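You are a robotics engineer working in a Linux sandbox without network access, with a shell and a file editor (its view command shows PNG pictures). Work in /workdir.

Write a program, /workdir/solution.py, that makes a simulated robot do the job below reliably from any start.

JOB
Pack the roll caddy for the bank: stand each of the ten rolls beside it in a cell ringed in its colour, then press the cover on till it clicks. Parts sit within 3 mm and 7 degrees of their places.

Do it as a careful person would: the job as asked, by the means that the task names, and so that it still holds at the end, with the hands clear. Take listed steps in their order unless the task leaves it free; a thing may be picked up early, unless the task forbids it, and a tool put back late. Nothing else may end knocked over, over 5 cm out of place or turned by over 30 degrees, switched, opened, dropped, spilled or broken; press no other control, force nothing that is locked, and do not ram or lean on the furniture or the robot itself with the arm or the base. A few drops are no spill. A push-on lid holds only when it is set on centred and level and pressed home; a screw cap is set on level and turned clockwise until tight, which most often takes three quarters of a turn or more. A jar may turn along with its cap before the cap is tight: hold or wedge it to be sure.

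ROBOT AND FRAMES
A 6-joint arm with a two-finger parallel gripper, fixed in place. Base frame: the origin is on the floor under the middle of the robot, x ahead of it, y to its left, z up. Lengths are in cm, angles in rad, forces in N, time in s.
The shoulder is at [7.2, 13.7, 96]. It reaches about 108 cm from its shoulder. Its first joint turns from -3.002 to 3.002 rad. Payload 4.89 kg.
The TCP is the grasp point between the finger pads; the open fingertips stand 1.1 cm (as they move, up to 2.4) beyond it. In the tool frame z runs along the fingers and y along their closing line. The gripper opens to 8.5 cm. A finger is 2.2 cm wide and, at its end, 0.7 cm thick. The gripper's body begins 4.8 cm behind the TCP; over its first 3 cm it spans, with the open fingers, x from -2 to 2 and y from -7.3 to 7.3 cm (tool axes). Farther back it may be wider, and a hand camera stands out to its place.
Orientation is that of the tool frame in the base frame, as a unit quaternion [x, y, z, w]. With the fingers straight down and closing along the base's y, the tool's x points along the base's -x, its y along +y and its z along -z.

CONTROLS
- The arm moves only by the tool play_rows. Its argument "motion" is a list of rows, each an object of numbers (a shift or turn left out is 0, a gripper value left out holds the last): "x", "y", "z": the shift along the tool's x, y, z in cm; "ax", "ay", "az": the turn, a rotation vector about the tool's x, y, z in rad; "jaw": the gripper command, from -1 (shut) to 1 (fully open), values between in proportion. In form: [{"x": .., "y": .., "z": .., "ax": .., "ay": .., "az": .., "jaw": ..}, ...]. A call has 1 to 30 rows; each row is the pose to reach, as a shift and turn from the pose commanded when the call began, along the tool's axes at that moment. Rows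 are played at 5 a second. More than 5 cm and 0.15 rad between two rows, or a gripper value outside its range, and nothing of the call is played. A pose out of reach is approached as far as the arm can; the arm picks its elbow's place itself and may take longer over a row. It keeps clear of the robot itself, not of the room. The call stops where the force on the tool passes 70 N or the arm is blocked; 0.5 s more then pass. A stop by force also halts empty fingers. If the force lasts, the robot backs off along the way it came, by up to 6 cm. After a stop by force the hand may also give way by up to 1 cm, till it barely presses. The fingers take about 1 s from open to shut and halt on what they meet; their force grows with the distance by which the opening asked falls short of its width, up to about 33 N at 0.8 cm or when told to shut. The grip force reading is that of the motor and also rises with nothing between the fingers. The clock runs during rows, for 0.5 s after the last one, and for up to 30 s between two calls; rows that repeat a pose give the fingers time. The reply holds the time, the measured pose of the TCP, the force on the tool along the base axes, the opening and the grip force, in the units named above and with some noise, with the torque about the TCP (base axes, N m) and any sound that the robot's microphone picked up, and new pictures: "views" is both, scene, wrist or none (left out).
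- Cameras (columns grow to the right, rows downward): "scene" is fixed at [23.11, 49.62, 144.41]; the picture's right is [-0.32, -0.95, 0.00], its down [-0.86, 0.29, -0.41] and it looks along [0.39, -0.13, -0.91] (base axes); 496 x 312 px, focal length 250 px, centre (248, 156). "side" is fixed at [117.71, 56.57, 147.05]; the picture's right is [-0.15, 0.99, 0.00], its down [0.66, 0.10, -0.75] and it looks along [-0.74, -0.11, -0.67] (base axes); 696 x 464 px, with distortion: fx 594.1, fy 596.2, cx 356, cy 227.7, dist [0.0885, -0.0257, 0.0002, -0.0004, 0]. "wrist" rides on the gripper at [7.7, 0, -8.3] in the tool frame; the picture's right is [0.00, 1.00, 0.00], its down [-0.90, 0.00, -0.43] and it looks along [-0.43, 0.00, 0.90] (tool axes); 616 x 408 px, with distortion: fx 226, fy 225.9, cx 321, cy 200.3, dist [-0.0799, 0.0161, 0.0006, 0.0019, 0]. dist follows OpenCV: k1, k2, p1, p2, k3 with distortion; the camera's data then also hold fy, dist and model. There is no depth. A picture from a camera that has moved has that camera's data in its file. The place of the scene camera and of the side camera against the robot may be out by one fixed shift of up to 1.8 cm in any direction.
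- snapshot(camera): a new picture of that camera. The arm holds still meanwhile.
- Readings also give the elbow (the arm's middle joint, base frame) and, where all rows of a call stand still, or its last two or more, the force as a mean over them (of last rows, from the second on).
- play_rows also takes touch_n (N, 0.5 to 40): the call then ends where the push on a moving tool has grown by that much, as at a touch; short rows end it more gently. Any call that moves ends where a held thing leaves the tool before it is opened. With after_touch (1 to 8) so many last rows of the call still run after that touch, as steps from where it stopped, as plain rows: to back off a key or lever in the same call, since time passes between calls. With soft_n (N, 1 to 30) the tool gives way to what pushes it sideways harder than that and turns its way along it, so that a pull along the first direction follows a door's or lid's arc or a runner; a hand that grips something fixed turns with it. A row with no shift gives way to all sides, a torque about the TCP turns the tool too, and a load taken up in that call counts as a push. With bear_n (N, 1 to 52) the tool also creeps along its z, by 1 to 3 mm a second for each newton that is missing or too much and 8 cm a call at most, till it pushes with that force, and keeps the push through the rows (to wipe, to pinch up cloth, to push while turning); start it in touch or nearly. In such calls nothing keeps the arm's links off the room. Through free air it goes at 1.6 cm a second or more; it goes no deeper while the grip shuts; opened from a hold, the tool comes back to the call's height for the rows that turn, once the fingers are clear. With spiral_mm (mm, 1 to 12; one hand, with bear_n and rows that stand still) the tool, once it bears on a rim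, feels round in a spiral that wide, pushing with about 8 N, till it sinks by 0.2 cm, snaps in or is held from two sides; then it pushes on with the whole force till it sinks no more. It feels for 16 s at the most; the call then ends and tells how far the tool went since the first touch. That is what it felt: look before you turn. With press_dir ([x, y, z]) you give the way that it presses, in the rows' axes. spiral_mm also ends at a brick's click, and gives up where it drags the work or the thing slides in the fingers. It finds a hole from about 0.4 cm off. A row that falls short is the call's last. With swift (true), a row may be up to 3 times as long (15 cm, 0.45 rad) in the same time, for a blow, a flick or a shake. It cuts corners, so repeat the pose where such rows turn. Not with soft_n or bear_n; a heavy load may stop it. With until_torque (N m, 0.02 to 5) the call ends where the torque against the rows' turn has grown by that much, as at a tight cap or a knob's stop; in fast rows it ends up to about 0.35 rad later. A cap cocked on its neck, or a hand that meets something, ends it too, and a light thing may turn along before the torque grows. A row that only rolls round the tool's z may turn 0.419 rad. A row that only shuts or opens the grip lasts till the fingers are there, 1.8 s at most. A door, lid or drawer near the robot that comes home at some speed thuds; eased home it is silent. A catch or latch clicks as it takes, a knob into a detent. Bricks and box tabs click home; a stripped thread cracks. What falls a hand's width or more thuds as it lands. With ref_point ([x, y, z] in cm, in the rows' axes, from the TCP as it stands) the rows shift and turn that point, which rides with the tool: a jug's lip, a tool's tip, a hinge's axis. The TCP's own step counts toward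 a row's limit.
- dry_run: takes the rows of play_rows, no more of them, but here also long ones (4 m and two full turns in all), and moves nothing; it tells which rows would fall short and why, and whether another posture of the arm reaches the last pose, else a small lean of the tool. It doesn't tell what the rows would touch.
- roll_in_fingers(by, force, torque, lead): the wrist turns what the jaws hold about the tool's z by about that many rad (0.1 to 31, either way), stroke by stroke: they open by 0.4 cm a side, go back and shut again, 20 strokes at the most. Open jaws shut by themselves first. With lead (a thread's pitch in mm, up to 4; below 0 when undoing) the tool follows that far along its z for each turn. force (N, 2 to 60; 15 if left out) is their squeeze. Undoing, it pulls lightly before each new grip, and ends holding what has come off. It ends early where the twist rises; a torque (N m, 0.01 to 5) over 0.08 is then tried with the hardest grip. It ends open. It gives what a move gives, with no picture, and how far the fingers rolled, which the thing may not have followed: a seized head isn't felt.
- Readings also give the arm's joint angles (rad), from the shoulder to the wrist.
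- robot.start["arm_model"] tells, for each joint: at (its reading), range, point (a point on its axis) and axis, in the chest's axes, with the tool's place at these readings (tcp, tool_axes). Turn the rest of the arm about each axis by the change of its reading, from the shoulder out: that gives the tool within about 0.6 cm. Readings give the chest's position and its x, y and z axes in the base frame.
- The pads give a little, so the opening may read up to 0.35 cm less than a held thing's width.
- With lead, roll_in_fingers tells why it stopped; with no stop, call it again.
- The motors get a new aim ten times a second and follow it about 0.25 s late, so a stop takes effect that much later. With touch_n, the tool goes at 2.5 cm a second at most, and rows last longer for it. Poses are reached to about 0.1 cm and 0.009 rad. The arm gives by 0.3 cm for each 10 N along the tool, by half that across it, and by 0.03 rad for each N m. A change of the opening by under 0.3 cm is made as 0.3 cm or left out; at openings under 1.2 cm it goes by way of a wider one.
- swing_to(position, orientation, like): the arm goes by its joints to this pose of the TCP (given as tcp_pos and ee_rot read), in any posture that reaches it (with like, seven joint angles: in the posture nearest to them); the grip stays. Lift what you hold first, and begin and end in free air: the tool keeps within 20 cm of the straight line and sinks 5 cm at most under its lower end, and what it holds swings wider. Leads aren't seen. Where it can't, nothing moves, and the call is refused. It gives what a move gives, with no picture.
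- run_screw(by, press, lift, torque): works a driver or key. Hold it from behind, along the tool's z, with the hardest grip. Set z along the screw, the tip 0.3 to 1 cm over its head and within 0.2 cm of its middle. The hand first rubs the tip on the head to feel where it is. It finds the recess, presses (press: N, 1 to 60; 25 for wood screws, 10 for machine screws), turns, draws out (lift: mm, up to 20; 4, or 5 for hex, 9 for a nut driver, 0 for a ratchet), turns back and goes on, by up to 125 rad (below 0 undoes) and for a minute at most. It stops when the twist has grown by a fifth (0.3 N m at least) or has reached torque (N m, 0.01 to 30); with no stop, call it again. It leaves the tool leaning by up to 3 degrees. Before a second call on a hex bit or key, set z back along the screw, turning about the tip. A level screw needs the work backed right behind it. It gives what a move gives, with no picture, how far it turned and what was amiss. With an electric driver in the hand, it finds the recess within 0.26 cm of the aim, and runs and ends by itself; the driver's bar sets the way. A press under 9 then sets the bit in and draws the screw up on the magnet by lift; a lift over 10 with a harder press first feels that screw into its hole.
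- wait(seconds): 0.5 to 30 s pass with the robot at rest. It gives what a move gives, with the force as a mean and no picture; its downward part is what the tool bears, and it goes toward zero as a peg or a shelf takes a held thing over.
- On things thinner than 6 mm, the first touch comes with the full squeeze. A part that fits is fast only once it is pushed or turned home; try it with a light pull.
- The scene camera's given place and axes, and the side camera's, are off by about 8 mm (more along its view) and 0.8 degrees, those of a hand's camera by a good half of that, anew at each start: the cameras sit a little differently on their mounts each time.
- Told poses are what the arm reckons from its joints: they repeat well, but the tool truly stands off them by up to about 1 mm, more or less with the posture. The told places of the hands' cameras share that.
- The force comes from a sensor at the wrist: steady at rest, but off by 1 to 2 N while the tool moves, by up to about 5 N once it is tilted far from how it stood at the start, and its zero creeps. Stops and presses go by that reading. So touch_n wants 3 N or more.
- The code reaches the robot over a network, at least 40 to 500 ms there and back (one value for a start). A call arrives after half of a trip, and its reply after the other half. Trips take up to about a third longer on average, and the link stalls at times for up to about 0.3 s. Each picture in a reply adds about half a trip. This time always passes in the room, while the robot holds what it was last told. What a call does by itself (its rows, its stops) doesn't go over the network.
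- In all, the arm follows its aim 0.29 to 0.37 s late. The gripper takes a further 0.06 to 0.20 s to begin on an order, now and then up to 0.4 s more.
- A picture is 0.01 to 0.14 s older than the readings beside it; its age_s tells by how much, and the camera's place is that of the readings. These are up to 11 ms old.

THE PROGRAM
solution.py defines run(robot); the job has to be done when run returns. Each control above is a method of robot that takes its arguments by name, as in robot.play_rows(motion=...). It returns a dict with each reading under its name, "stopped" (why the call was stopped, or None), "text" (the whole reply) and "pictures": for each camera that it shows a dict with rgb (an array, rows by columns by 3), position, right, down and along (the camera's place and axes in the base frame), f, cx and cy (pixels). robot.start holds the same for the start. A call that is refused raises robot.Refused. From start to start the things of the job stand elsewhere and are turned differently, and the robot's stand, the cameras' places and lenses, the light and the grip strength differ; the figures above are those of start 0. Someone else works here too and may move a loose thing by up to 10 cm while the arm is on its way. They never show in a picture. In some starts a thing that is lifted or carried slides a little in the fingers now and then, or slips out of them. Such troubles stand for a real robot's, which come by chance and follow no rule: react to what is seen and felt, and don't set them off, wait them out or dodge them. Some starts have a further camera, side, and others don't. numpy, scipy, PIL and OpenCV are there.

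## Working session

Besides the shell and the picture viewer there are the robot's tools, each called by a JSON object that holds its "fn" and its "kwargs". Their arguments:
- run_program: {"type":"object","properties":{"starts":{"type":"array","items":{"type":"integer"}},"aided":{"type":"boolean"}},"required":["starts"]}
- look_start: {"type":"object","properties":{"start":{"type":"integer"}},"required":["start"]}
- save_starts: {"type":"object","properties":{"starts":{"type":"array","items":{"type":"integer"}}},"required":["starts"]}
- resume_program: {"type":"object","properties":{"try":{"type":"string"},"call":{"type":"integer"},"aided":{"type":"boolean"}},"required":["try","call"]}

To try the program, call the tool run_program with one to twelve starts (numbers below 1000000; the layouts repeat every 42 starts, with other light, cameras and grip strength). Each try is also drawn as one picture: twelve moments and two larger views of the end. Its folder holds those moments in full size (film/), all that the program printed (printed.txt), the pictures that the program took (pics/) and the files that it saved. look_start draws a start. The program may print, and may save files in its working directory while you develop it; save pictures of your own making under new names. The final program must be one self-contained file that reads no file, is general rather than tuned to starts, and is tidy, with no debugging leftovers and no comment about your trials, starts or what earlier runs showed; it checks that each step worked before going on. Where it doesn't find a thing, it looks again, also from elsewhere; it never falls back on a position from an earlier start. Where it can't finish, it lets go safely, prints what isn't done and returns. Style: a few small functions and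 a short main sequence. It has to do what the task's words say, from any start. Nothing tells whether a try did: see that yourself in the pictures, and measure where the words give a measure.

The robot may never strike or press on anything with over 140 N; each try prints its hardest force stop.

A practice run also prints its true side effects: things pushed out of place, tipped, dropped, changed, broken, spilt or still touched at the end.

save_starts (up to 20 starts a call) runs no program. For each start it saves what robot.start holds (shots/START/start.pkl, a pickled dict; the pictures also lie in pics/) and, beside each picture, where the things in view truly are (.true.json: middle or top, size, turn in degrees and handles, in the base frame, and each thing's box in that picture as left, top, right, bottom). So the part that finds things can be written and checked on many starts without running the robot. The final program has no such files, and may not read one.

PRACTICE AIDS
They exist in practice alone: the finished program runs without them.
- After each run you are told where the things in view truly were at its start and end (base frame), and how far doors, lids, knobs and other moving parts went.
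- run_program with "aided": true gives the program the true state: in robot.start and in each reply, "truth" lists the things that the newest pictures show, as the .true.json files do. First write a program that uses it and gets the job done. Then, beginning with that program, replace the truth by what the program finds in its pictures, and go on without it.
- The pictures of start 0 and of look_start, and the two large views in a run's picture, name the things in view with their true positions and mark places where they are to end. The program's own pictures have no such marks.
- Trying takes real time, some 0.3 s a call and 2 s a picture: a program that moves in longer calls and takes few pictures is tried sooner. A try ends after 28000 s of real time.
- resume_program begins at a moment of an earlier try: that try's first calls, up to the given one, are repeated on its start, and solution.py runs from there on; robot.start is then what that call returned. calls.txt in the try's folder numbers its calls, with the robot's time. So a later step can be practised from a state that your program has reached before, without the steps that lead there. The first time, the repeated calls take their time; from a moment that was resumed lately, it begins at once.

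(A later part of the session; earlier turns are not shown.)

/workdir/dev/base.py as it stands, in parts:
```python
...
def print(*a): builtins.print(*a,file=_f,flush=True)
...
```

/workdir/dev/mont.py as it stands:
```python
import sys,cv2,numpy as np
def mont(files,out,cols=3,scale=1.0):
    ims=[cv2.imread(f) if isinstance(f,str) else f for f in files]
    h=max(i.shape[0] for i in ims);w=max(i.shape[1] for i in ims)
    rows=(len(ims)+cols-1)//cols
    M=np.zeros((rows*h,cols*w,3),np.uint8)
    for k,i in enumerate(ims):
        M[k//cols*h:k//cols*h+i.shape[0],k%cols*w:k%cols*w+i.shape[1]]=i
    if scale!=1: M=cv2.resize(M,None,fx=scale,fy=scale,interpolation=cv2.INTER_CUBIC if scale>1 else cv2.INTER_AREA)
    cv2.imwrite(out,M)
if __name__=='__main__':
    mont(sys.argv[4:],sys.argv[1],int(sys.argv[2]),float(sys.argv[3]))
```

{"fn": "run_program", "kwargs": {"starts": [1001,1002,1003,1004,1005,1006,1007,1008,1009,1010,1011,1012]}}

```text
start 1001: the program ran to its end; ended at 616 s after 235 calls; force stops 0; side effects: none; picture: runs/020_start1001/film.png
truly, at the start (base frame, cm): roll caddy middle [50.3, 56.5, 77.8], turned -45.0 degrees; red coin roll middle [29.0, 66.7, 79.9], turned 67.0 degrees; red coin roll middle [36.3, 65.6, 79.9], turned 0.0 degrees; blue coin roll middle [64.6, 42.5, 77.5], turned -132.0 degrees; blue coin roll middle [61.7, 39.2, 77.5], turned -132.0 degrees; blue coin roll middle [58.7, 36.0, 77.5], turned -132.0 degrees; blue coin roll middle [55.7, 32.8, 77.5], turned -132.0 degrees; green coin roll middle [30.1, 77.7, 79.4], turned -54.0 degrees; green coin roll middle [40.7, 70.0, 79.4], turned 6.0 degrees; orange coin roll middle [30.5, 61.1, 79.6], turned -88.0 degrees; orange coin roll middle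 [33.9, 74.7, 79.6], turned 54.0 degrees; caddy cover middle [42.5, 45.3, 80.6], turned -44.0 degrees; roll rest middle [60.2, 37.6, 76.4], turned -42.0 degrees
truly, at the end (base frame, cm): roll caddy middle [50.3, 56.5, 77.8], turned -45.0 degrees; red coin roll middle [46.0, 63.8, 80.7], turned 52.0 degrees; red coin roll middle [43.0, 60.9, 80.7], turned -5.0 degrees; blue coin roll middle [48.8, 55.0, 80.8], turned 15.0 degrees; blue coin roll middle [51.8, 58.0, 80.8], turned 16.0 degrees; blue coin roll middle [48.8, 60.9, 80.8], turned -44.0 degrees; blue coin roll middle [45.8, 57.9, 80.8], turned -35.0 degrees; green coin roll middle [51.7, 52.2, 80.2], turned -119.0 degrees; green coin roll middle [54.7, 55.2, 80.2], turned -9.0 degrees; orange coin roll middle [54.6, 49.3, 80.4], turned -152.0 degrees; orange coin roll middle [57.5, 52.3, 80.4], turned -1.0 degrees; caddy cover middle [50.3, 56.5, 82.8], turned -45.0 degrees; nickel middle [50.9, 73.5, 76.5], turned -45.0 degrees; nickel middle [52.8, 71.6, 76.5], turned 5.0 degrees; nickel middle [52.9, 75.5, 76.5], turned 105.0 degrees; coin tray middle [54.1, 72.5, 77.3], turned -45.0 degrees
The caddy is packed and its cover has clicked on.

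start 1002: the program ran to its end; ended at 650 s after 248 calls; force stops 0; side effects: none; picture: runs/020_start1002/film.png
truly, at the start (base frame, cm): roll caddy middle [55.6, 73.0, 77.8], turned -41.0 degrees; red coin roll middle [32.6, 85.7, 79.9], turned -135.0 degrees; red coin roll middle [39.3, 79.5, 79.9], turned -4.0 degrees; blue coin roll middle [68.6, 57.6, 77.5], turned -133.0 degrees; blue coin roll middle [65.6, 54.4, 77.5], turned -133.0 degrees; blue coin roll middle [62.6, 51.1, 77.5], turned -133.0 degrees; blue coin roll middle [59.6, 47.9, 77.5], turned -133.0 degrees; green coin roll middle [25.8, 83.9, 79.4], turned 161.0 degrees; green coin roll middle [38.1, 84.4, 79.4], turned -48.0 degrees; orange coin roll middle [33.0, 76.7, 79.6], turned 170.0 degrees; orange coin roll middle [24.6, 92.6, 79.6], turned 128.0 degrees; caddy cover middle [45.7, 64.8, 80.6], turned -43.0 degrees
truly, at the end (base frame, cm): roll caddy middle [55.5, 72.8, 77.8], turned -42.0 degrees; red coin roll middle [50.8, 79.9, 80.7], turned -138.0 degrees; red coin roll middle [48.1, 76.8, 80.7], turned -6.0 degrees; blue coin roll middle [51.1, 74.1, 80.8], turned 87.0 degrees; blue coin roll middle [56.9, 74.4, 80.8], turned 58.0 degrees; blue coin roll middle [54.1, 71.3, 80.8], turned 137.0 degrees; blue coin roll middle [54.0, 77.1, 80.8], turned 77.0 degrees; green coin roll middle [57.2, 68.6, 80.2], turned 138.0 degrees; green coin roll middle [60.0, 71.7, 80.2], turned -90.0 degrees; orange coin roll middle [63.0, 68.9, 80.4], turned -162.0 degrees; orange coin roll middle [60.3, 65.7, 80.4], turned 48.0 degrees; caddy cover middle [55.5, 72.8, 82.8], turned -42.0 degrees; nickel middle [54.4, 91.2, 76.5], turned -45.0 degrees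; nickel middle [56.3, 89.3, 76.5], turned 5.0 degrees; nickel middle [58.2, 87.4, 76.5], turned 55.0 degrees; coin tray middle [57.6, 90.2, 77.3], turned -45.0 degrees
Looking again: the cover is not where it was seen.
The caddy is packed and its cover has clicked on.

start 1003: the program ran to its end; ended at 526 s after 239 calls; force stops 0; side effects: none; picture: runs/020_start1003/film.png
truly, at the start (base frame, cm): roll caddy middle [58.3, 61.0, 77.8], turned -49.0 degrees; red coin roll middle [39.2, 64.8, 79.9], turned 1.0 degrees; red coin roll middle [45.5, 73.0, 79.9], turned -4.0 degrees; blue coin roll middle [70.9, 45.9, 77.5], turned -131.0 degrees; blue coin roll middle [68.0, 42.6, 77.5], turned -131.0 degrees; blue coin roll middle [65.1, 39.3, 77.5], turned -131.0 degrees; blue coin roll middle [62.2, 36.0, 77.5], turned -131.0 degrees; green coin roll middle [39.9, 77.7, 79.4], turned -34.0 degrees; green coin roll middle [51.1, 77.8, 79.4], turned -123.0 degrees; orange coin roll middle [32.4, 72.4, 79.6], turned 13.0 degrees; orange coin roll middle [45.9, 80.3, 79.6], turned -175.0 degrees; caddy cover middle [48.8, 53.6, 80.6], turned -45.0 degrees
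truly, at the end (base frame, cm): roll caddy middle [58.3, 61.0, 77.8], turned -49.0 degrees; red coin roll middle [54.5, 68.7, 80.7], turned 2.0 degrees; red coin roll middle [51.4, 66.0, 80.7], turned -3.0 degrees; blue coin roll middle [56.8, 59.7, 80.8], turned 50.0 degrees; blue coin roll middle [59.9, 62.5, 80.8], turned 11.0 degrees; blue coin roll middle [57.2, 65.6, 80.8], turned 40.0 degrees; blue coin roll middle [54.0, 62.7, 80.8], turned 71.0 degrees; green coin roll middle [62.6, 59.3, 80.2], turned -54.0 degrees; green coin roll middle [59.3, 56.6, 80.2], turned -133.0 degrees; orange coin roll middle [62.1, 53.4, 80.4], turned -57.0 degrees; orange coin roll middle [65.2, 56.2, 80.4], turned -146.0 degrees; caddy cover middle [58.3, 61.0, 82.8], turned -49.0 degrees; nickel middle [58.0, 80.6, 76.5], turned -45.0 degrees; nickel middle [59.9, 78.7, 76.5], turned 5.0 degrees; coin tray middle [61.1, 79.6, 77.3], turned -45.0 degrees; nickel middle [61.8, 76.8, 76.5], turned 55.0 degrees
The caddy is packed and its cover has clicked on.

start 1004: the program ran to its end; ended at 627 s after 247 calls; force stops 0; side effects: none; picture: runs/020_start1004/film.png
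truly, at the start (base frame, cm): roll caddy middle [51.8, 57.4, 77.8], turned -45.0 degrees; red coin roll middle [29.9, 70.9, 79.9], turned 24.0 degrees; red coin roll middle [38.8, 65.2, 79.9], turned 0.0 degrees; blue coin roll middle [62.6, 43.2, 77.5], turned -123.0 degrees; blue coin roll middle [60.3, 39.5, 77.5], turned -123.0 degrees; blue coin roll middle [57.9, 35.8, 77.5], turned -123.0 degrees; blue coin roll middle [55.5, 32.1, 77.5], turned -123.0 degrees; green coin roll middle [20.8, 61.8, 79.4], turned 139.0 degrees; green coin roll middle [37.1, 71.3, 79.4], turned 180.0 degrees; orange coin roll middle [29.9, 64.2, 79.6], turned 70.0 degrees; orange coin roll middle [24.7, 73.1, 79.6], turned 158.0 degrees; caddy cover middle [41.2, 46.9, 80.6], turned -41.0 degrees
truly, at the end (base frame, cm): roll caddy middle [51.8, 57.4, 77.8], turned -45.0 degrees; red coin roll middle [47.5, 64.7, 80.7], turned 9.0 degrees; red coin roll middle [44.5, 61.8, 80.7], turned 0.0 degrees; blue coin roll middle [50.3, 56.0, 80.8], turned 16.0 degrees; blue coin roll middle [50.3, 61.8, 80.8], turned -45.0 degrees; blue coin roll middle [47.3, 58.8, 80.8], turned -35.0 degrees; blue coin roll middle [53.2, 58.9, 80.8], turned 15.0 degrees; green coin roll middle [56.2, 56.0, 80.2], turned 114.0 degrees; green coin roll middle [53.1, 53.0, 80.2], turned 154.0 degrees; orange coin roll middle [56.1, 50.1, 80.4], turned 5.0 degrees; orange coin roll middle [59.0, 53.2, 80.4], turned 93.0 degrees; caddy cover middle [51.8, 57.4, 82.8], turned -45.0 degrees; nickel middle [50.9, 73.5, 76.5], turned -45.0 degrees; nickel middle [52.8, 71.6, 76.5], turned 5.0 degrees; nickel middle [52.9, 75.5, 76.5], turned 105.0 degrees; coin tray middle [54.1, 72.5, 77.3], turned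 -45.0 degrees
Looking again: the red roll slipped out of the fingers.
The caddy is packed and its cover has clicked on.

start 1005: the program ran to its end; ended at 592 s after 239 calls; force stops 0; side effects: none; picture: runs/020_start1005/film.png
truly, at the start (base frame, cm): roll caddy middle [48.2, 61.0, 77.8], turned -45.0 degrees; red coin roll middle [29.7, 71.4, 79.9], turned 86.0 degrees; red coin roll middle [31.9, 62.6, 79.9], turned -24.0 degrees; blue coin roll middle [63.0, 46.7, 77.5], turned -137.0 degrees; blue coin roll middle [59.8, 43.7, 77.5], turned -137.0 degrees; blue coin roll middle [56.6, 40.7, 77.5], turned -137.0 degrees; blue coin roll middle [53.4, 37.7, 77.5], turned -137.0 degrees; green coin roll middle [18.8, 67.4, 79.4], turned 0.0 degrees; green coin roll middle [35.8, 70.7, 79.4], turned -59.0 degrees; orange coin roll middle [24.4, 60.3, 79.6], turned 54.0 degrees; orange coin roll middle [27.6, 66.0, 79.6], turned 18.0 degrees; caddy cover middle [39.4, 50.3, 80.6], turned -40.0 degrees
truly, at the end (base frame, cm): roll caddy middle [48.2, 61.0, 77.8], turned -45.0 degrees; red coin roll middle [40.9, 65.2, 80.7], turned 81.0 degrees; red coin roll middle [43.9, 68.3, 80.7], turned -59.0 degrees; blue coin roll middle [46.8, 59.5, 80.8], turned 14.0 degrees; blue coin roll middle [43.9, 62.4, 80.8], turned -36.0 degrees; blue coin roll middle [46.8, 65.4, 80.8], turned 74.0 degrees; blue coin roll middle [49.7, 62.5, 80.8], turned 144.0 degrees; green coin roll middle [49.7, 56.6, 80.2], turned -25.0 degrees; green coin roll middle [52.7, 59.5, 80.2], turned -64.0 degrees; orange coin roll middle [55.5, 56.6, 80.4], turned -1.0 degrees; orange coin roll middle [52.6, 53.6, 80.4], turned -48.0 degrees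; caddy cover middle [48.2, 61.0, 82.8], turned -45.0 degrees; nickel middle [47.4, 77.1, 76.5], turned -45.0 degrees; nickel middle [49.3, 75.2, 76.5], turned 5.0 degrees; coin tray middle [50.6, 76.0, 77.3], turned -45.0 degrees; nickel middle [51.2, 73.3, 76.5], turned 55.0 degrees
The caddy is packed and its cover has clicked on.

start 1006: the program ran to its end; ended at 650 s after 238 calls; force stops 0; side effects: none; picture: runs/020_start1006/film.png
truly, at the start (base frame, cm): roll caddy middle [53.7, 61.3, 77.8], turned -50.0 degrees; red coin roll middle [34.6, 80.8, 79.9], turned 141.0 degrees; red coin roll middle [40.1, 69.9, 79.9], turned -114.0 degrees; blue coin roll middle [70.9, 46.1, 77.5], turned -132.0 degrees; blue coin roll middle [67.9, 42.8, 77.5], turned -132.0 degrees; blue coin roll middle [65.0, 39.6, 77.5], turned -132.0 degrees; blue coin roll middle [62.1, 36.3, 77.5], turned -132.0 degrees; green coin roll middle [26.8, 76.0, 79.4], turned 160.0 degrees; green coin roll middle [42.9, 76.5, 79.4], turned -97.0 degrees; orange coin roll middle [30.6, 67.6, 79.6], turned 120.0 degrees; orange coin roll middle [38.8, 82.5, 79.6], turned 53.0 degrees; caddy cover middle [44.9, 51.5, 80.6], turned -48.0 degrees; roll rest middle [66.5, 41.2, 76.4], turned -42.0 degrees
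truly, at the end (base frame, cm): roll caddy middle [53.7, 61.3, 77.8], turned -50.0 degrees; red coin roll middle [50.0, 68.8, 80.7], turned 131.0 degrees; red coin roll middle [46.8, 66.2, 80.7], turned -114.0 degrees; blue coin roll middle [52.1, 59.9, 80.8], turned 50.0 degrees; blue coin roll middle [49.5, 63.1, 80.8], turned 70.0 degrees; blue coin roll middle [55.3, 62.7, 80.8], turned 131.0 degrees; blue coin roll middle [52.7, 65.8, 80.8], turned 71.0 degrees; green coin roll middle [58.0, 59.6, 80.2], turned 141.0 degrees; green coin roll middle [54.7, 56.8, 80.2], turned -118.0 degrees; orange coin roll middle [57.5, 53.6, 80.4], turned 51.0 degrees; orange coin roll middle [60.7, 56.4, 80.4], turned 73.0 degrees; caddy cover middle [53.7, 61.3, 82.8], turned -50.0 degrees; nickel middle [54.4, 77.1, 76.5], turned -45.0 degrees; nickel middle [56.4, 75.2, 76.5], turned 5.0 degrees; nickel middle [56.4, 79.1, 76.5], turned 105.0 degrees; coin tray middle [57.6, 76.0, 77.3], turned -45.0 degrees
The caddy is packed and its cover has clicked on.

start 1007: the program ran to its end; ended at 792 s after 332 calls; force stops 0; side effects: none; picture: runs/020_start1007/film.png
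truly, at the start (base frame, cm): roll caddy middle [69.0, 59.2, 77.8], turned -45.0 degrees; red coin roll middle [50.4, 71.1, 79.9], turned 153.0 degrees; red coin roll middle [47.2, 63.8, 79.9], turned -14.0 degrees; blue coin roll middle [81.6, 46.5, 77.5], turned -121.0 degrees; blue coin roll middle [79.3, 42.8, 77.5], turned -121.0 degrees; blue coin roll middle [77.1, 39.0, 77.5], turned -121.0 degrees; blue coin roll middle [74.8, 35.2, 77.5], turned -121.0 degrees; green coin roll middle [41.3, 70.5, 79.4], turned 150.0 degrees; green coin roll middle [56.8, 77.4, 79.4], turned -78.0 degrees; orange coin roll middle [48.0, 75.4, 79.6], turned 23.0 degrees; orange coin roll middle [52.6, 80.7, 79.6], turned -114.0 degrees; caddy cover middle [58.9, 51.0, 80.6], turned -41.0 degrees; roll rest middle [78.2, 40.9, 76.4], turned -31.0 degrees
truly, at the end (base frame, cm): roll caddy middle [69.0, 59.2, 77.8], turned -45.0 degrees; red coin roll middle [61.8, 63.5, 80.7], turned 148.0 degrees; red coin roll middle [64.8, 66.5, 80.7], turned -20.0 degrees; blue coin roll middle [70.5, 60.6, 80.8], turned 54.0 degrees; blue coin roll middle [67.6, 63.6, 80.8], turned 74.0 degrees; blue coin roll middle [67.4, 57.7, 80.8], turned 14.0 degrees; blue coin roll middle [64.7, 60.6, 80.8], turned -35.0 degrees; green coin roll middle [70.4, 54.8, 80.2], turned 135.0 degrees; green coin roll middle [73.4, 57.7, 80.2], turned -94.0 degrees; orange coin roll middle [73.2, 51.8, 80.4], turned -51.0 degrees; orange coin roll middle [76.3, 54.8, 80.4], turned -93.0 degrees; caddy cover middle [69.0, 59.2, 82.8], turned -45.0 degrees; nickel middle [68.6, 77.1, 76.5], turned -45.0 degrees; nickel middle [70.5, 75.2, 76.5], turned 5.0 degrees; nickel middle [70.6, 79.1, 76.5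], turned 105.0 degrees; coin tray middle [71.8, 76.0, 77.3], turned -45.0 degrees
Looking again: the orange roll slipped out of the fingers.
The caddy is packed and its cover has clicked on.

start 1008: the program ran to its end; ended at 653 s after 263 calls; force stops 0; side effects: none; picture: runs/020_start1008/film.png
truly, at the start (base frame, cm): roll caddy middle [58.8, 71.6, 77.8], turned -45.0 degrees; red coin roll middle [30.6, 82.2, 79.9], turned -83.0 degrees; red coin roll middle [43.9, 76.9, 79.9], turned 7.0 degrees; blue coin roll middle [73.1, 56.8, 77.5], turned -133.0 degrees; blue coin roll middle [70.1, 53.6, 77.5], turned -133.0 degrees; blue coin roll middle [67.1, 50.4, 77.5], turned -133.0 degrees; blue coin roll middle [64.1, 47.2, 77.5], turned -133.0 degrees; green coin roll middle [33.2, 89.5, 79.4], turned 108.0 degrees; green coin roll middle [41.1, 73.7, 79.4], turned -82.0 degrees; orange coin roll middle [34.3, 77.4, 79.6], turned 64.0 degrees; orange coin roll middle [45.4, 88.2, 79.6], turned -129.0 degrees; caddy cover middle [51.1, 60.5, 80.6], turned -34.0 degrees
truly, at the end (base frame, cm): roll caddy middle [58.8, 71.5, 77.8], turned -45.0 degrees; red coin roll middle [51.5, 75.9, 80.7], turned -87.0 degrees; red coin roll middle [54.4, 78.8, 80.7], turned 12.0 degrees; blue coin roll middle [60.3, 73.0, 80.8], turned 56.0 degrees; blue coin roll middle [54.3, 72.9, 80.8], turned 46.0 degrees; blue coin roll middle [57.3, 75.9, 80.8], turned 76.0 degrees; blue coin roll middle [57.3, 69.9, 80.8], turned 17.0 degrees; green coin roll middle [63.3, 70.1, 80.2], turned 93.0 degrees; green coin roll middle [60.2, 67.1, 80.2], turned -96.0 degrees; orange coin roll middle [66.2, 67.2, 80.4], turned 89.0 degrees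; orange coin roll middle [63.2, 64.2, 80.4], turned 157.0 degrees; caddy cover middle [58.8, 71.5, 82.8], turned -44.0 degrees; nickel middle [58.0, 87.7, 76.5], turned -45.0 degrees; nickel middle [59.9, 85.8, 76.5], turned 5.0 degrees; coin tray middle [61.2, 86.6, 77.3], turned -45.0 degrees; nickel middle [60.0, 89.7, 76.5], turned 105.0 degrees
The caddy is packed and its cover has clicked on.

start 1009: the program ran to its end; ended at 640 s after 237 calls; force stops 0; side effects: none; picture: runs/020_start1009/film.png
truly, at the start (base frame, cm): roll caddy middle [44.5, 64.4, 77.8], turned -44.0 degrees; red coin roll middle [21.9, 75.7, 79.9], turned -16.0 degrees; red coin roll middle [28.0, 75.7, 79.9], turned -19.0 degrees; blue coin roll middle [56.9, 52.2, 77.5], turned -130.0 degrees; blue coin roll middle [54.1, 48.8, 77.5], turned -130.0 degrees; blue coin roll middle [51.3, 45.5, 77.5], turned -130.0 degrees; blue coin roll middle [48.5, 42.1, 77.5], turned -130.0 degrees; green coin roll middle [18.1, 84.5, 79.4], turned -57.0 degrees; green coin roll middle [32.6, 73.8, 79.4], turned 29.0 degrees; orange coin roll middle [19.8, 63.1, 79.6], turned 99.0 degrees; orange coin roll middle [29.7, 82.8, 79.6], turned -55.0 degrees; caddy cover middle [34.8, 56.3, 80.6], turned -41.0 degrees
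truly, at the end (base frame, cm): roll caddy middle [44.5, 64.4, 77.8], turned -44.0 degrees; red coin roll middle [40.1, 71.6, 80.7], turned -30.0 degrees; red coin roll middle [37.1, 68.5, 80.7], turned -23.0 degrees; blue coin roll middle [43.0, 68.7, 80.8], turned -55.0 degrees; blue coin roll middle [45.9, 65.9, 80.8], turned 16.0 degrees; blue coin roll middle [40.0, 65.7, 80.8], turned 76.0 degrees; blue coin roll middle [43.0, 62.9, 80.8], turned 126.0 degrees; green coin roll middle [46.0, 60.0, 80.2], turned -82.0 degrees; green coin roll middle [48.9, 63.0, 80.2], turned 45.0 degrees; orange coin roll middle [48.9, 57.2, 80.4], turned 25.0 degrees; orange coin roll middle [51.7, 60.2, 80.4], turned -119.0 degrees; caddy cover middle [44.5, 64.4, 82.8], turned -44.0 degrees; nickel middle [43.8, 80.6, 76.5], turned -45.0 degrees; nickel middle [45.8, 78.7, 76.5], turned 5.0 degrees; nickel middle [47.7, 76.8, 76.5], turned 55.0 degrees; coin tray middle [47.0, 79.5, 77.3], turned -45.0 degrees
The caddy is packed and its cover has clicked on.

start 1010: the program ran to its end; ended at 629 s after 261 calls; force stops 0; side effects: none; picture: runs/020_start1010/film.png
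truly, at the start (base frame, cm): roll caddy middle [62.2, 66.8, 77.8], turned -45.0 degrees; red coin roll middle [35.7, 89.2, 79.9], turned 11.0 degrees; red coin roll middle [44.3, 82.0, 79.9], turned 129.0 degrees; blue coin roll middle [74.4, 51.4, 77.5], turned -136.0 degrees; blue coin roll middle [71.2, 48.3, 77.5], turned -136.0 degrees; blue coin roll middle [68.0, 45.3, 77.5], turned -136.0 degrees; blue coin roll middle [64.9, 42.2, 77.5], turned -136.0 degrees; green coin roll middle [42.9, 72.9, 79.4], turned -7.0 degrees; green coin roll middle [50.3, 76.9, 79.4], turned -177.0 degrees; orange coin roll middle [39.5, 68.8, 79.6], turned -31.0 degrees; orange coin roll middle [44.2, 89.1, 79.6], turned 167.0 degrees; caddy cover middle [52.0, 56.5, 80.6], turned -47.0 degrees
truly, at the end (base frame, cm): roll caddy middle [62.2, 66.8, 77.8], turned -45.0 degrees; red coin roll middle [55.0, 71.2, 80.7], turned -5.0 degrees; red coin roll middle [58.0, 74.1, 80.7], turned 114.0 degrees; blue coin roll middle [60.9, 71.3, 80.8], turned 44.0 degrees; blue coin roll middle [57.8, 68.2, 80.8], turned 135.0 degrees; blue coin roll middle [60.7, 65.3, 80.8], turned 14.0 degrees; blue coin roll middle [63.8, 68.3, 80.8], turned 15.0 degrees; green coin roll middle [66.7, 65.4, 80.2], turned -22.0 degrees; green coin roll middle [63.7, 62.4, 80.2], turned 167.0 degrees; orange coin roll middle [66.6, 59.5, 80.4], turned -86.0 degrees; orange coin roll middle [69.6, 62.4, 80.4], turned 172.0 degrees; caddy cover middle [62.2, 66.8, 82.8], turned -45.0 degrees; nickel middle [61.5, 84.1, 76.5], turned -45.0 degrees; nickel middle [63.4, 82.2, 76.5], turned 5.0 degrees; coin tray middle [64.7, 83.1, 77.3], turned -45.0 degrees; nickel middle [63.5, 86.1, 76.5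], turned 105.0 degrees
The caddy is packed and its cover has clicked on.

start 1011: the program ran to its end; ended at 657 s after 278 calls; force stops 0; side effects: none; picture: runs/020_start1011/film.png
truly, at the start (base frame, cm): roll caddy middle [60.2, 68.8, 77.8], turned -41.0 degrees; red coin roll middle [43.2, 86.5, 79.9], turned 36.0 degrees; red coin roll middle [44.5, 75.3, 79.9], turned 134.0 degrees; blue coin roll middle [74.1, 52.6, 77.5], turned -123.0 degrees; blue coin roll middle [71.7, 48.9, 77.5], turned -123.0 degrees; blue coin roll middle [69.2, 45.3, 77.5], turned -123.0 degrees; blue coin roll middle [66.8, 41.6, 77.5], turned -123.0 degrees; green coin roll middle [29.2, 75.7, 79.4], turned 159.0 degrees; green coin roll middle [42.3, 80.6, 79.4], turned -59.0 degrees; orange coin roll middle [39.0, 68.0, 79.6], turned 68.0 degrees; orange coin roll middle [36.2, 78.0, 79.6], turned 17.0 degrees; caddy cover middle [53.3, 57.8, 80.6], turned -44.0 degrees
truly, at the end (base frame, cm): roll caddy middle [60.2, 68.8, 77.8], turned -41.0 degrees; red coin roll middle [55.4, 75.8, 80.7], turned 25.0 degrees; red coin roll middle [52.7, 72.5, 80.7], turned 133.0 degrees; blue coin roll middle [55.7, 70.0, 80.8], turned -31.0 degrees; blue coin roll middle [61.6, 70.4, 80.8], turned 59.0 degrees; blue coin roll middle [58.4, 73.1, 80.8], turned 89.0 degrees; blue coin roll middle [58.8, 67.2, 80.8], turned 19.0 degrees; green coin roll middle [64.8, 67.7, 80.2], turned 137.0 degrees; green coin roll middle [62.0, 64.5, 80.2], turned -89.0 degrees; orange coin roll middle [67.8, 65.1, 80.4], turned 108.0 degrees; orange coin roll middle [65.1, 61.8, 80.4], turned -44.0 degrees; caddy cover middle [60.2, 68.8, 82.8], turned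 -40.0 degrees; nickel middle [61.5, 84.1, 76.5], turned -45.0 degrees; nickel middle [63.4, 82.2, 76.5], turned 5.0 degrees; nickel middle [63.5, 86.1, 76.5], turned 105.0 degrees; coin tray middle [64.7, 83.1, 77.3], turned -45.0 degrees
The caddy is packed and its cover has clicked on.

start 1012: the program ran to its end; ended at 591 s after 241 calls; force stops 0; side effects: none; picture: runs/020_start1012/film.png
truly, at the start (base frame, cm): roll caddy middle [51.8, 71.6, 77.8], turned -45.0 degrees; red coin roll middle [30.4, 85.4, 79.9], turned 29.0 degrees; red coin roll middle [36.3, 84.4, 79.9], turned -27.0 degrees; blue coin roll middle [64.5, 54.0, 77.5], turned -146.0 degrees; blue coin roll middle [60.8, 51.5, 77.5], turned -146.0 degrees; blue coin roll middle [57.2, 49.1, 77.5], turned -146.0 degrees; blue coin roll middle [53.6, 46.6, 77.5], turned -146.0 degrees; green coin roll middle [24.9, 94.0, 79.4], turned -176.0 degrees; green coin roll middle [41.7, 87.6, 79.4], turned 124.0 degrees; orange coin roll middle [28.8, 69.1, 79.6], turned -61.0 degrees; orange coin roll middle [31.5, 93.0, 79.6], turned 86.0 degrees; caddy cover middle [43.2, 62.7, 80.6], turned -41.0 degrees
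truly, at the end (base frame, cm): roll caddy middle [51.7, 71.5, 77.8], turned -45.0 degrees; red coin roll middle [44.3, 75.8, 80.7], turned 13.0 degrees; red coin roll middle [47.4, 78.8, 80.7], turned -32.0 degrees; blue coin roll middle [50.3, 70.0, 80.8], turned 126.0 degrees; blue coin roll middle [53.1, 73.0, 80.8], turned 16.0 degrees; blue coin roll middle [50.1, 75.9, 80.8], turned 45.0 degrees; blue coin roll middle [47.3, 72.9, 80.8], turned 75.0 degrees; green coin roll middle [53.2, 67.2, 80.2], turned 159.0 degrees; green coin roll middle [56.2, 70.2, 80.2], turned 110.0 degrees; orange coin roll middle [56.1, 64.3, 80.4], turned -125.0 degrees; orange coin roll middle [59.1, 67.3, 80.4], turned 82.0 degrees; caddy cover middle [51.7, 71.5, 82.8], turned -45.0 degrees; nickel middle [50.9, 87.7, 76.5], turned -45.0 degrees; nickel middle [52.8, 85.8, 76.5], turned 5.0 degrees; nickel middle [54.7, 83.9, 76.5], turned 55.0 degrees; coin tray middle [54.1, 86.6, 77.3], turned -45.0 degrees
The caddy is packed and its cover has clicked on.
```

```bash
cd /workdir; ls runs/020_start1002 runs/020_start1002/film; ls runs/020_start1002/pics | wc -l; ls runs/020_start1002/pics | tail -8; cat runs/020_start1002/printed.txt; tail -42 runs/020_start1002/calls.txt | cut -c1-170 | head -30; ls -la runs/020_start1002/*.json runs/*.txt 2>/dev/null
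```

```text
runs/020_start1002:
calls.txt
film
film.png
pics
printed.txt
solution.py

runs/020_start1002/film:
00_0s.png
01_35s.png
02_66s.png
03_100s.png
04_126s.png
05_168s.png
06_214s.png
07_275s.png
08_342s.png
09_439s.png
10_543s.png
11_650s.png
138
276_wrist.json
276_wrist.png
286_wrist.json
286_wrist.png
288_wrist.json
288_wrist.png
290_wrist.json
290_wrist.png
Looking again: the cover is not where it was seen.
The caddy is packed and its cover has clicked on.
207 561.4 s play_rows
208 561.7 s snapshot
209 563.7 s play_rows
210 568.1 s play_rows
211 573.0 s play_rows
212 574.4 s play_rows
213 576.1 s play_rows
214 578.8 s play_rows
215 579.1 s snapshot
216 581.9 s play_rows
217 582.2 s snapshot
218 584.8 s play_rows
219 585.1 s snapshot
220 593.8 s play_rows
221 594.1 s snapshot
222 597.1 s play_rows
223 597.4 s snapshot
224 600.2 s play_rows
225 600.5 s snapshot
226 603.1 s play_rows
227 603.5 s snapshot
228 611.7 s play_rows
229 612.0 s snapshot
230 613.6 s play_rows
231 616.6 s play_rows
232 618.8 s play_rows
233 621.2 s play_rows
234 623.2 s play_rows
235 623.5 s snapshot
236 625.6 s play_rows
```

View /workdir/runs/020_start1002/film.png

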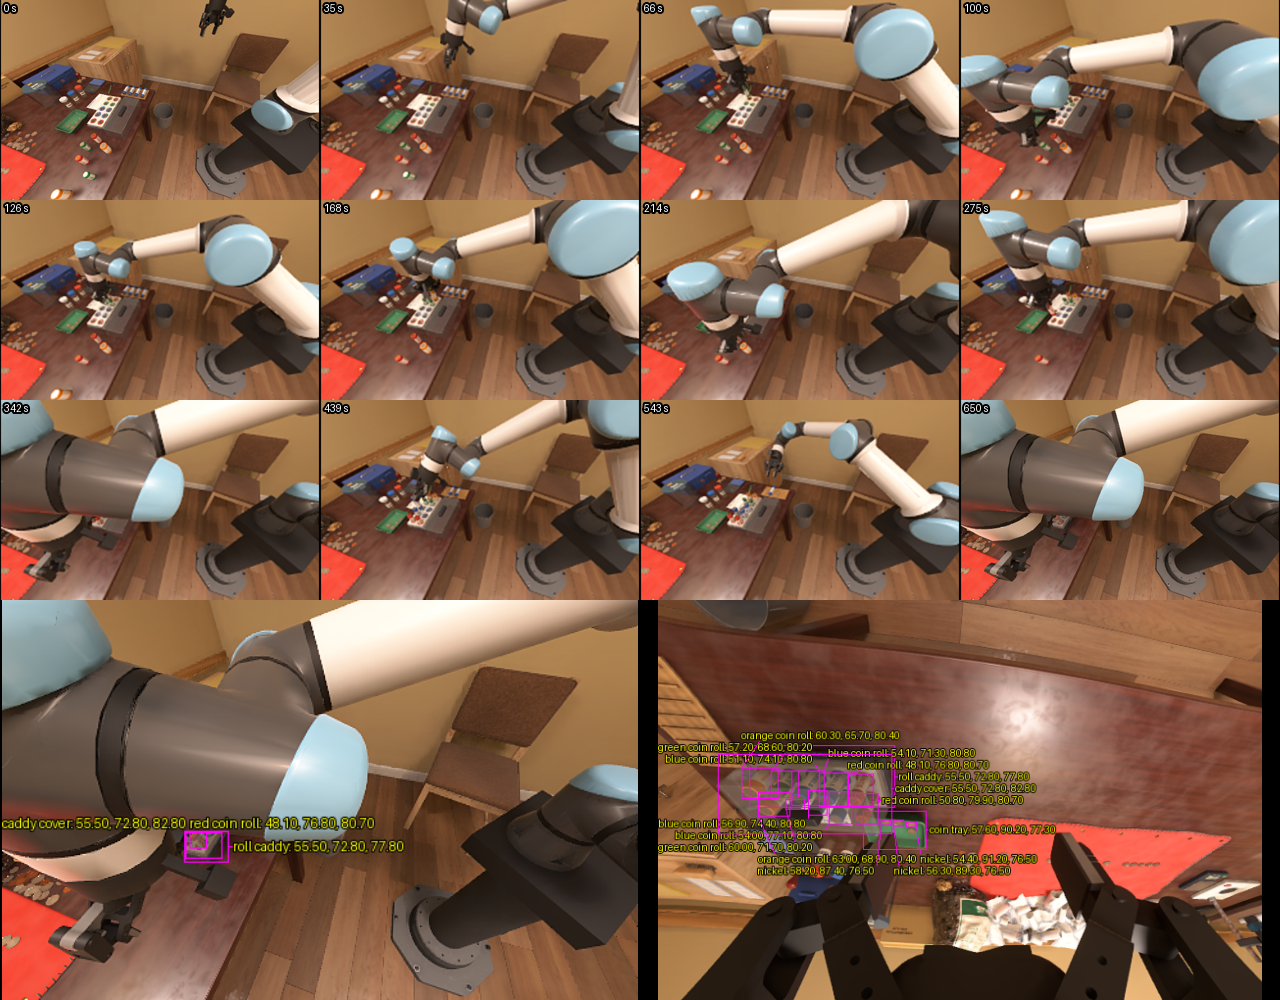

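```bash
cd /workdir && python - <<'E'
import glob,sys; sys.path.insert(0,'dev')
from mont import mont
f=sorted(glob.glob('runs/020_start1002/pics/*_wrist.png'))
mont([f[-11],f[-9],f[-7],f[-8-0],f[-5],f[-2]][:0]+[f[-11],f[-9],f[-7],f[-5],f[-4],f[-2]],'/tmp/v.png',3)
print(f[-12:])
E
cat > dev/check.py <<'E'
# rows: start | caddy x y yaw | cover x y z yaw | rolls x y z in the order red red blue*4 green green orange orange
import sys,numpy as np
col=[0,0,1,1,1,1,3,3,4,4]; Z=[80.7]*2+[80.8]*4+[80.2]*2+[80.4]*2
for l in sys.stdin:
    n,c,v,r=[np.array(p.split(),float) for p in l.split('|')]; r=r.reshape(10,3); a=np.radians(c[2])
    p=(r[:,:2]-c[:2])@np.array([[np.cos(a),-np.sin(a)],[np.sin(a),np.cos(a)]]); used=set(); worst=0
    for q,k in zip(p,col):
        d,cell=min((np.hypot(q[0]-4.1*(j-2),q[1]-y),(j,y)) for j in ((1,2) if k==1 else (k,)) for y in(-2.1,2.1)); used.add(cell); worst=max(worst,d)
    print(int(n[0]),'cells',len(used),'worst roll %.2f'%worst,'dz %.2f'%abs(r[:,2]-Z).max(),'cover %.2f'%np.hypot(*(v[:2]-c[:2])),v[2],'turn',v[3]-c[2])
E
python dev/check.py <<'E'
1001|50.3 56.5 -45|50.3 56.5 82.8 -45|46.0 63.8 80.7 43.0 60.9 80.7 48.8 55.0 80.8 51.8 58.0 80.8 48.8 60.9 80.8 45.8 57.9 80.8 51.7 52.2 80.2 54.7 55.2 80.2 54.6 49.3 80.4 57.5 52.3 80.4
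1002|55.5 72.8 -42|55.5 72.8 82.8 -42|50.8 79.9 80.7 48.1 76.8 80.7 51.1 74.1 80.8 56.9 74.4 80.8 54.1 71.3 80.8 54.0 77.1 80.8 57.2 68.6 80.2 60.0 71.7 80.2 63.0 68.9 80.4 60.3 65.7 80.4
1003|58.3 61.0 -49|58.3 61.0 82.8 -49|54.5 68.7 80.7 51.4 66.0 80.7 56.8 59.7 80.8 59.9 62.5 80.8 57.2 65.6 80.8 54.0 62.7 80.8 62.6 59.3 80.2 59.3 56.6 80.2 62.1 53.4 80.4 65.2 56.2 80.4
1004|51.8 57.4 -45|51.8 57.4 82.8 -45|47.5 64.7 80.7 44.5 61.8 80.7 50.3 56.0 80.8 50.3 61.8 80.8 47.3 58.8 80.8 53.2 58.9 80.8 56.2 56.0 80.2 53.1 53.0 80.2 56.1 50.1 80.4 59.0 53.2 80.4
1005|48.2 61.0 -45|48.2 61.0 82.8 -45|40.9 65.2 80.7 43.9 68.3 80.7 46.8 59.5 80.8 43.9 62.4 80.8 46.8 65.4 80.8 49.7 62.5 80.8 49.7 56.6 80.2 52.7 59.5 80.2 55.5 56.6 80.4 52.6 53.6 80.4
1006|53.7 61.3 -50|53.7 61.3 82.8 -50|50.0 68.8 80.7 46.8 66.2 80.7 52.1 59.9 80.8 49.5 63.1 80.8 55.3 62.7 80.8 52.7 65.8 80.8 58.0 59.6 80.2 54.7 56.8 80.2 57.5 53.6 80.4 60.7 56.4 80.4
1007|69.0 59.2 -45|69.0 59.2 82.8 -45|61.8 63.5 80.7 64.8 66.5 80.7 70.5 60.6 80.8 67.6 63.6 80.8 67.4 57.7 80.8 64.7 60.6 80.8 70.4 54.8 80.2 73.4 57.7 80.2 73.2 51.8 80.4 76.3 54.8 80.4
1008|58.8 71.5 -45|58.8 71.5 82.8 -44|51.5 75.9 80.7 54.4 78.8 80.7 60.3 73.0 80.8 54.3 72.9 80.8 57.3 75.9 80.8 57.3 69.9 80.8 63.3 70.1 80.2 60.2 67.1 80.2 66.2 67.2 80.4 63.2 64.2 80.4
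1009|44.5 64.4 -44|44.5 64.4 82.8 -44|40.1 71.6 80.7 37.1 68.5 80.7 43.0 68.7 80.8 45.9 65.9 80.8 40.0 65.7 80.8 43.0 62.9 80.8 46.0 60.0 80.2 48.9 63.0 80.2 48.9 57.2 80.4 51.7 60.2 80.4
1010|62.2 66.8 -45|62.2 66.8 82.8 -45|55.0 71.2 80.7 58.0 74.1 80.7 60.9 71.3 80.8 57.8 68.2 80.8 60.7 65.3 80.8 63.8 68.3 80.8 66.7 65.4 80.2 63.7 62.4 80.2 66.6 59.5 80.4 69.6 62.4 80.4
1011|60.2 68.8 -41|60.2 68.8 82.8 -40|55.4 75.8 80.7 52.7 72.5 80.7 55.7 70.0 80.8 61.6 70.4 80.8 58.4 73.1 80.8 58.8 67.2 80.8 64.8 67.7 80.2 62.0 64.5 80.2 67.8 65.1 80.4 65.1 61.8 80.4
1012|51.7 71.5 -45|51.7 71.5 82.8 -45|44.3 75.8 80.7 47.4 78.8 80.7 50.3 70.0 80.8 53.1 73.0 80.8 50.1 75.9 80.8 47.3 72.9 80.8 53.2 67.2 80.2 56.2 70.2 80.2 56.1 64.3 80.4 59.1 67.3 80.4
E
```

```text
['runs/020_start1002/pics/255_wrist.png', 'runs/020_start1002/pics/257_wrist.png', 'runs/020_start1002/pics/259_wrist.png', 'runs/020_start1002/pics/261_wrist.png', 'runs/020_start1002/pics/263_wrist.png', 'runs/020_start1002/pics/265_wrist.png', 'runs/020_start1002/pics/267_wrist.png', 'runs/020_start1002/pics/270_wrist.png', 'runs/020_start1002/pics/276_wrist.png', 'runs/020_start1002/pics/286_wrist.png', 'runs/020_start1002/pics/288_wrist.png', 'runs/020_start1002/pics/290_wrist.png']
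1001 cells 10 worst roll 0.14 dz 0.00 cover 0.00 82.8 turn 0.0
1002 cells 10 worst roll 0.14 dz 0.00 cover 0.00 82.8 turn 0.0
1003 cells 10 worst roll 0.20 dz 0.00 cover 0.00 82.8 turn 0.0
1004 cells 10 worst roll 0.14 dz 0.00 cover 0.00 82.8 turn 0.0
1005 cells 10 worst roll 0.15 dz 0.00 cover 0.00 82.8 turn 0.0
1006 cells 10 worst roll 0.15 dz 0.00 cover 0.00 82.8 turn 0.0
1007 cells 10 worst roll 0.16 dz 0.00 cover 0.00 82.8 turn 0.0
1008 cells 10 worst roll 0.12 dz 0.00 cover 0.00 82.8 turn 1.0
1009 cells 10 worst roll 0.16 dz 0.00 cover 0.00 82.8 turn 0.0
1010 cells 10 worst roll 0.16 dz 0.00 cover 0.00 82.8 turn 0.0
1011 cells 10 worst roll 0.13 dz 0.00 cover 0.00 82.8 turn 1.0
1012 cells 10 worst roll 0.19 dz 0.00 cover 0.00 82.8 turn 0.0
```

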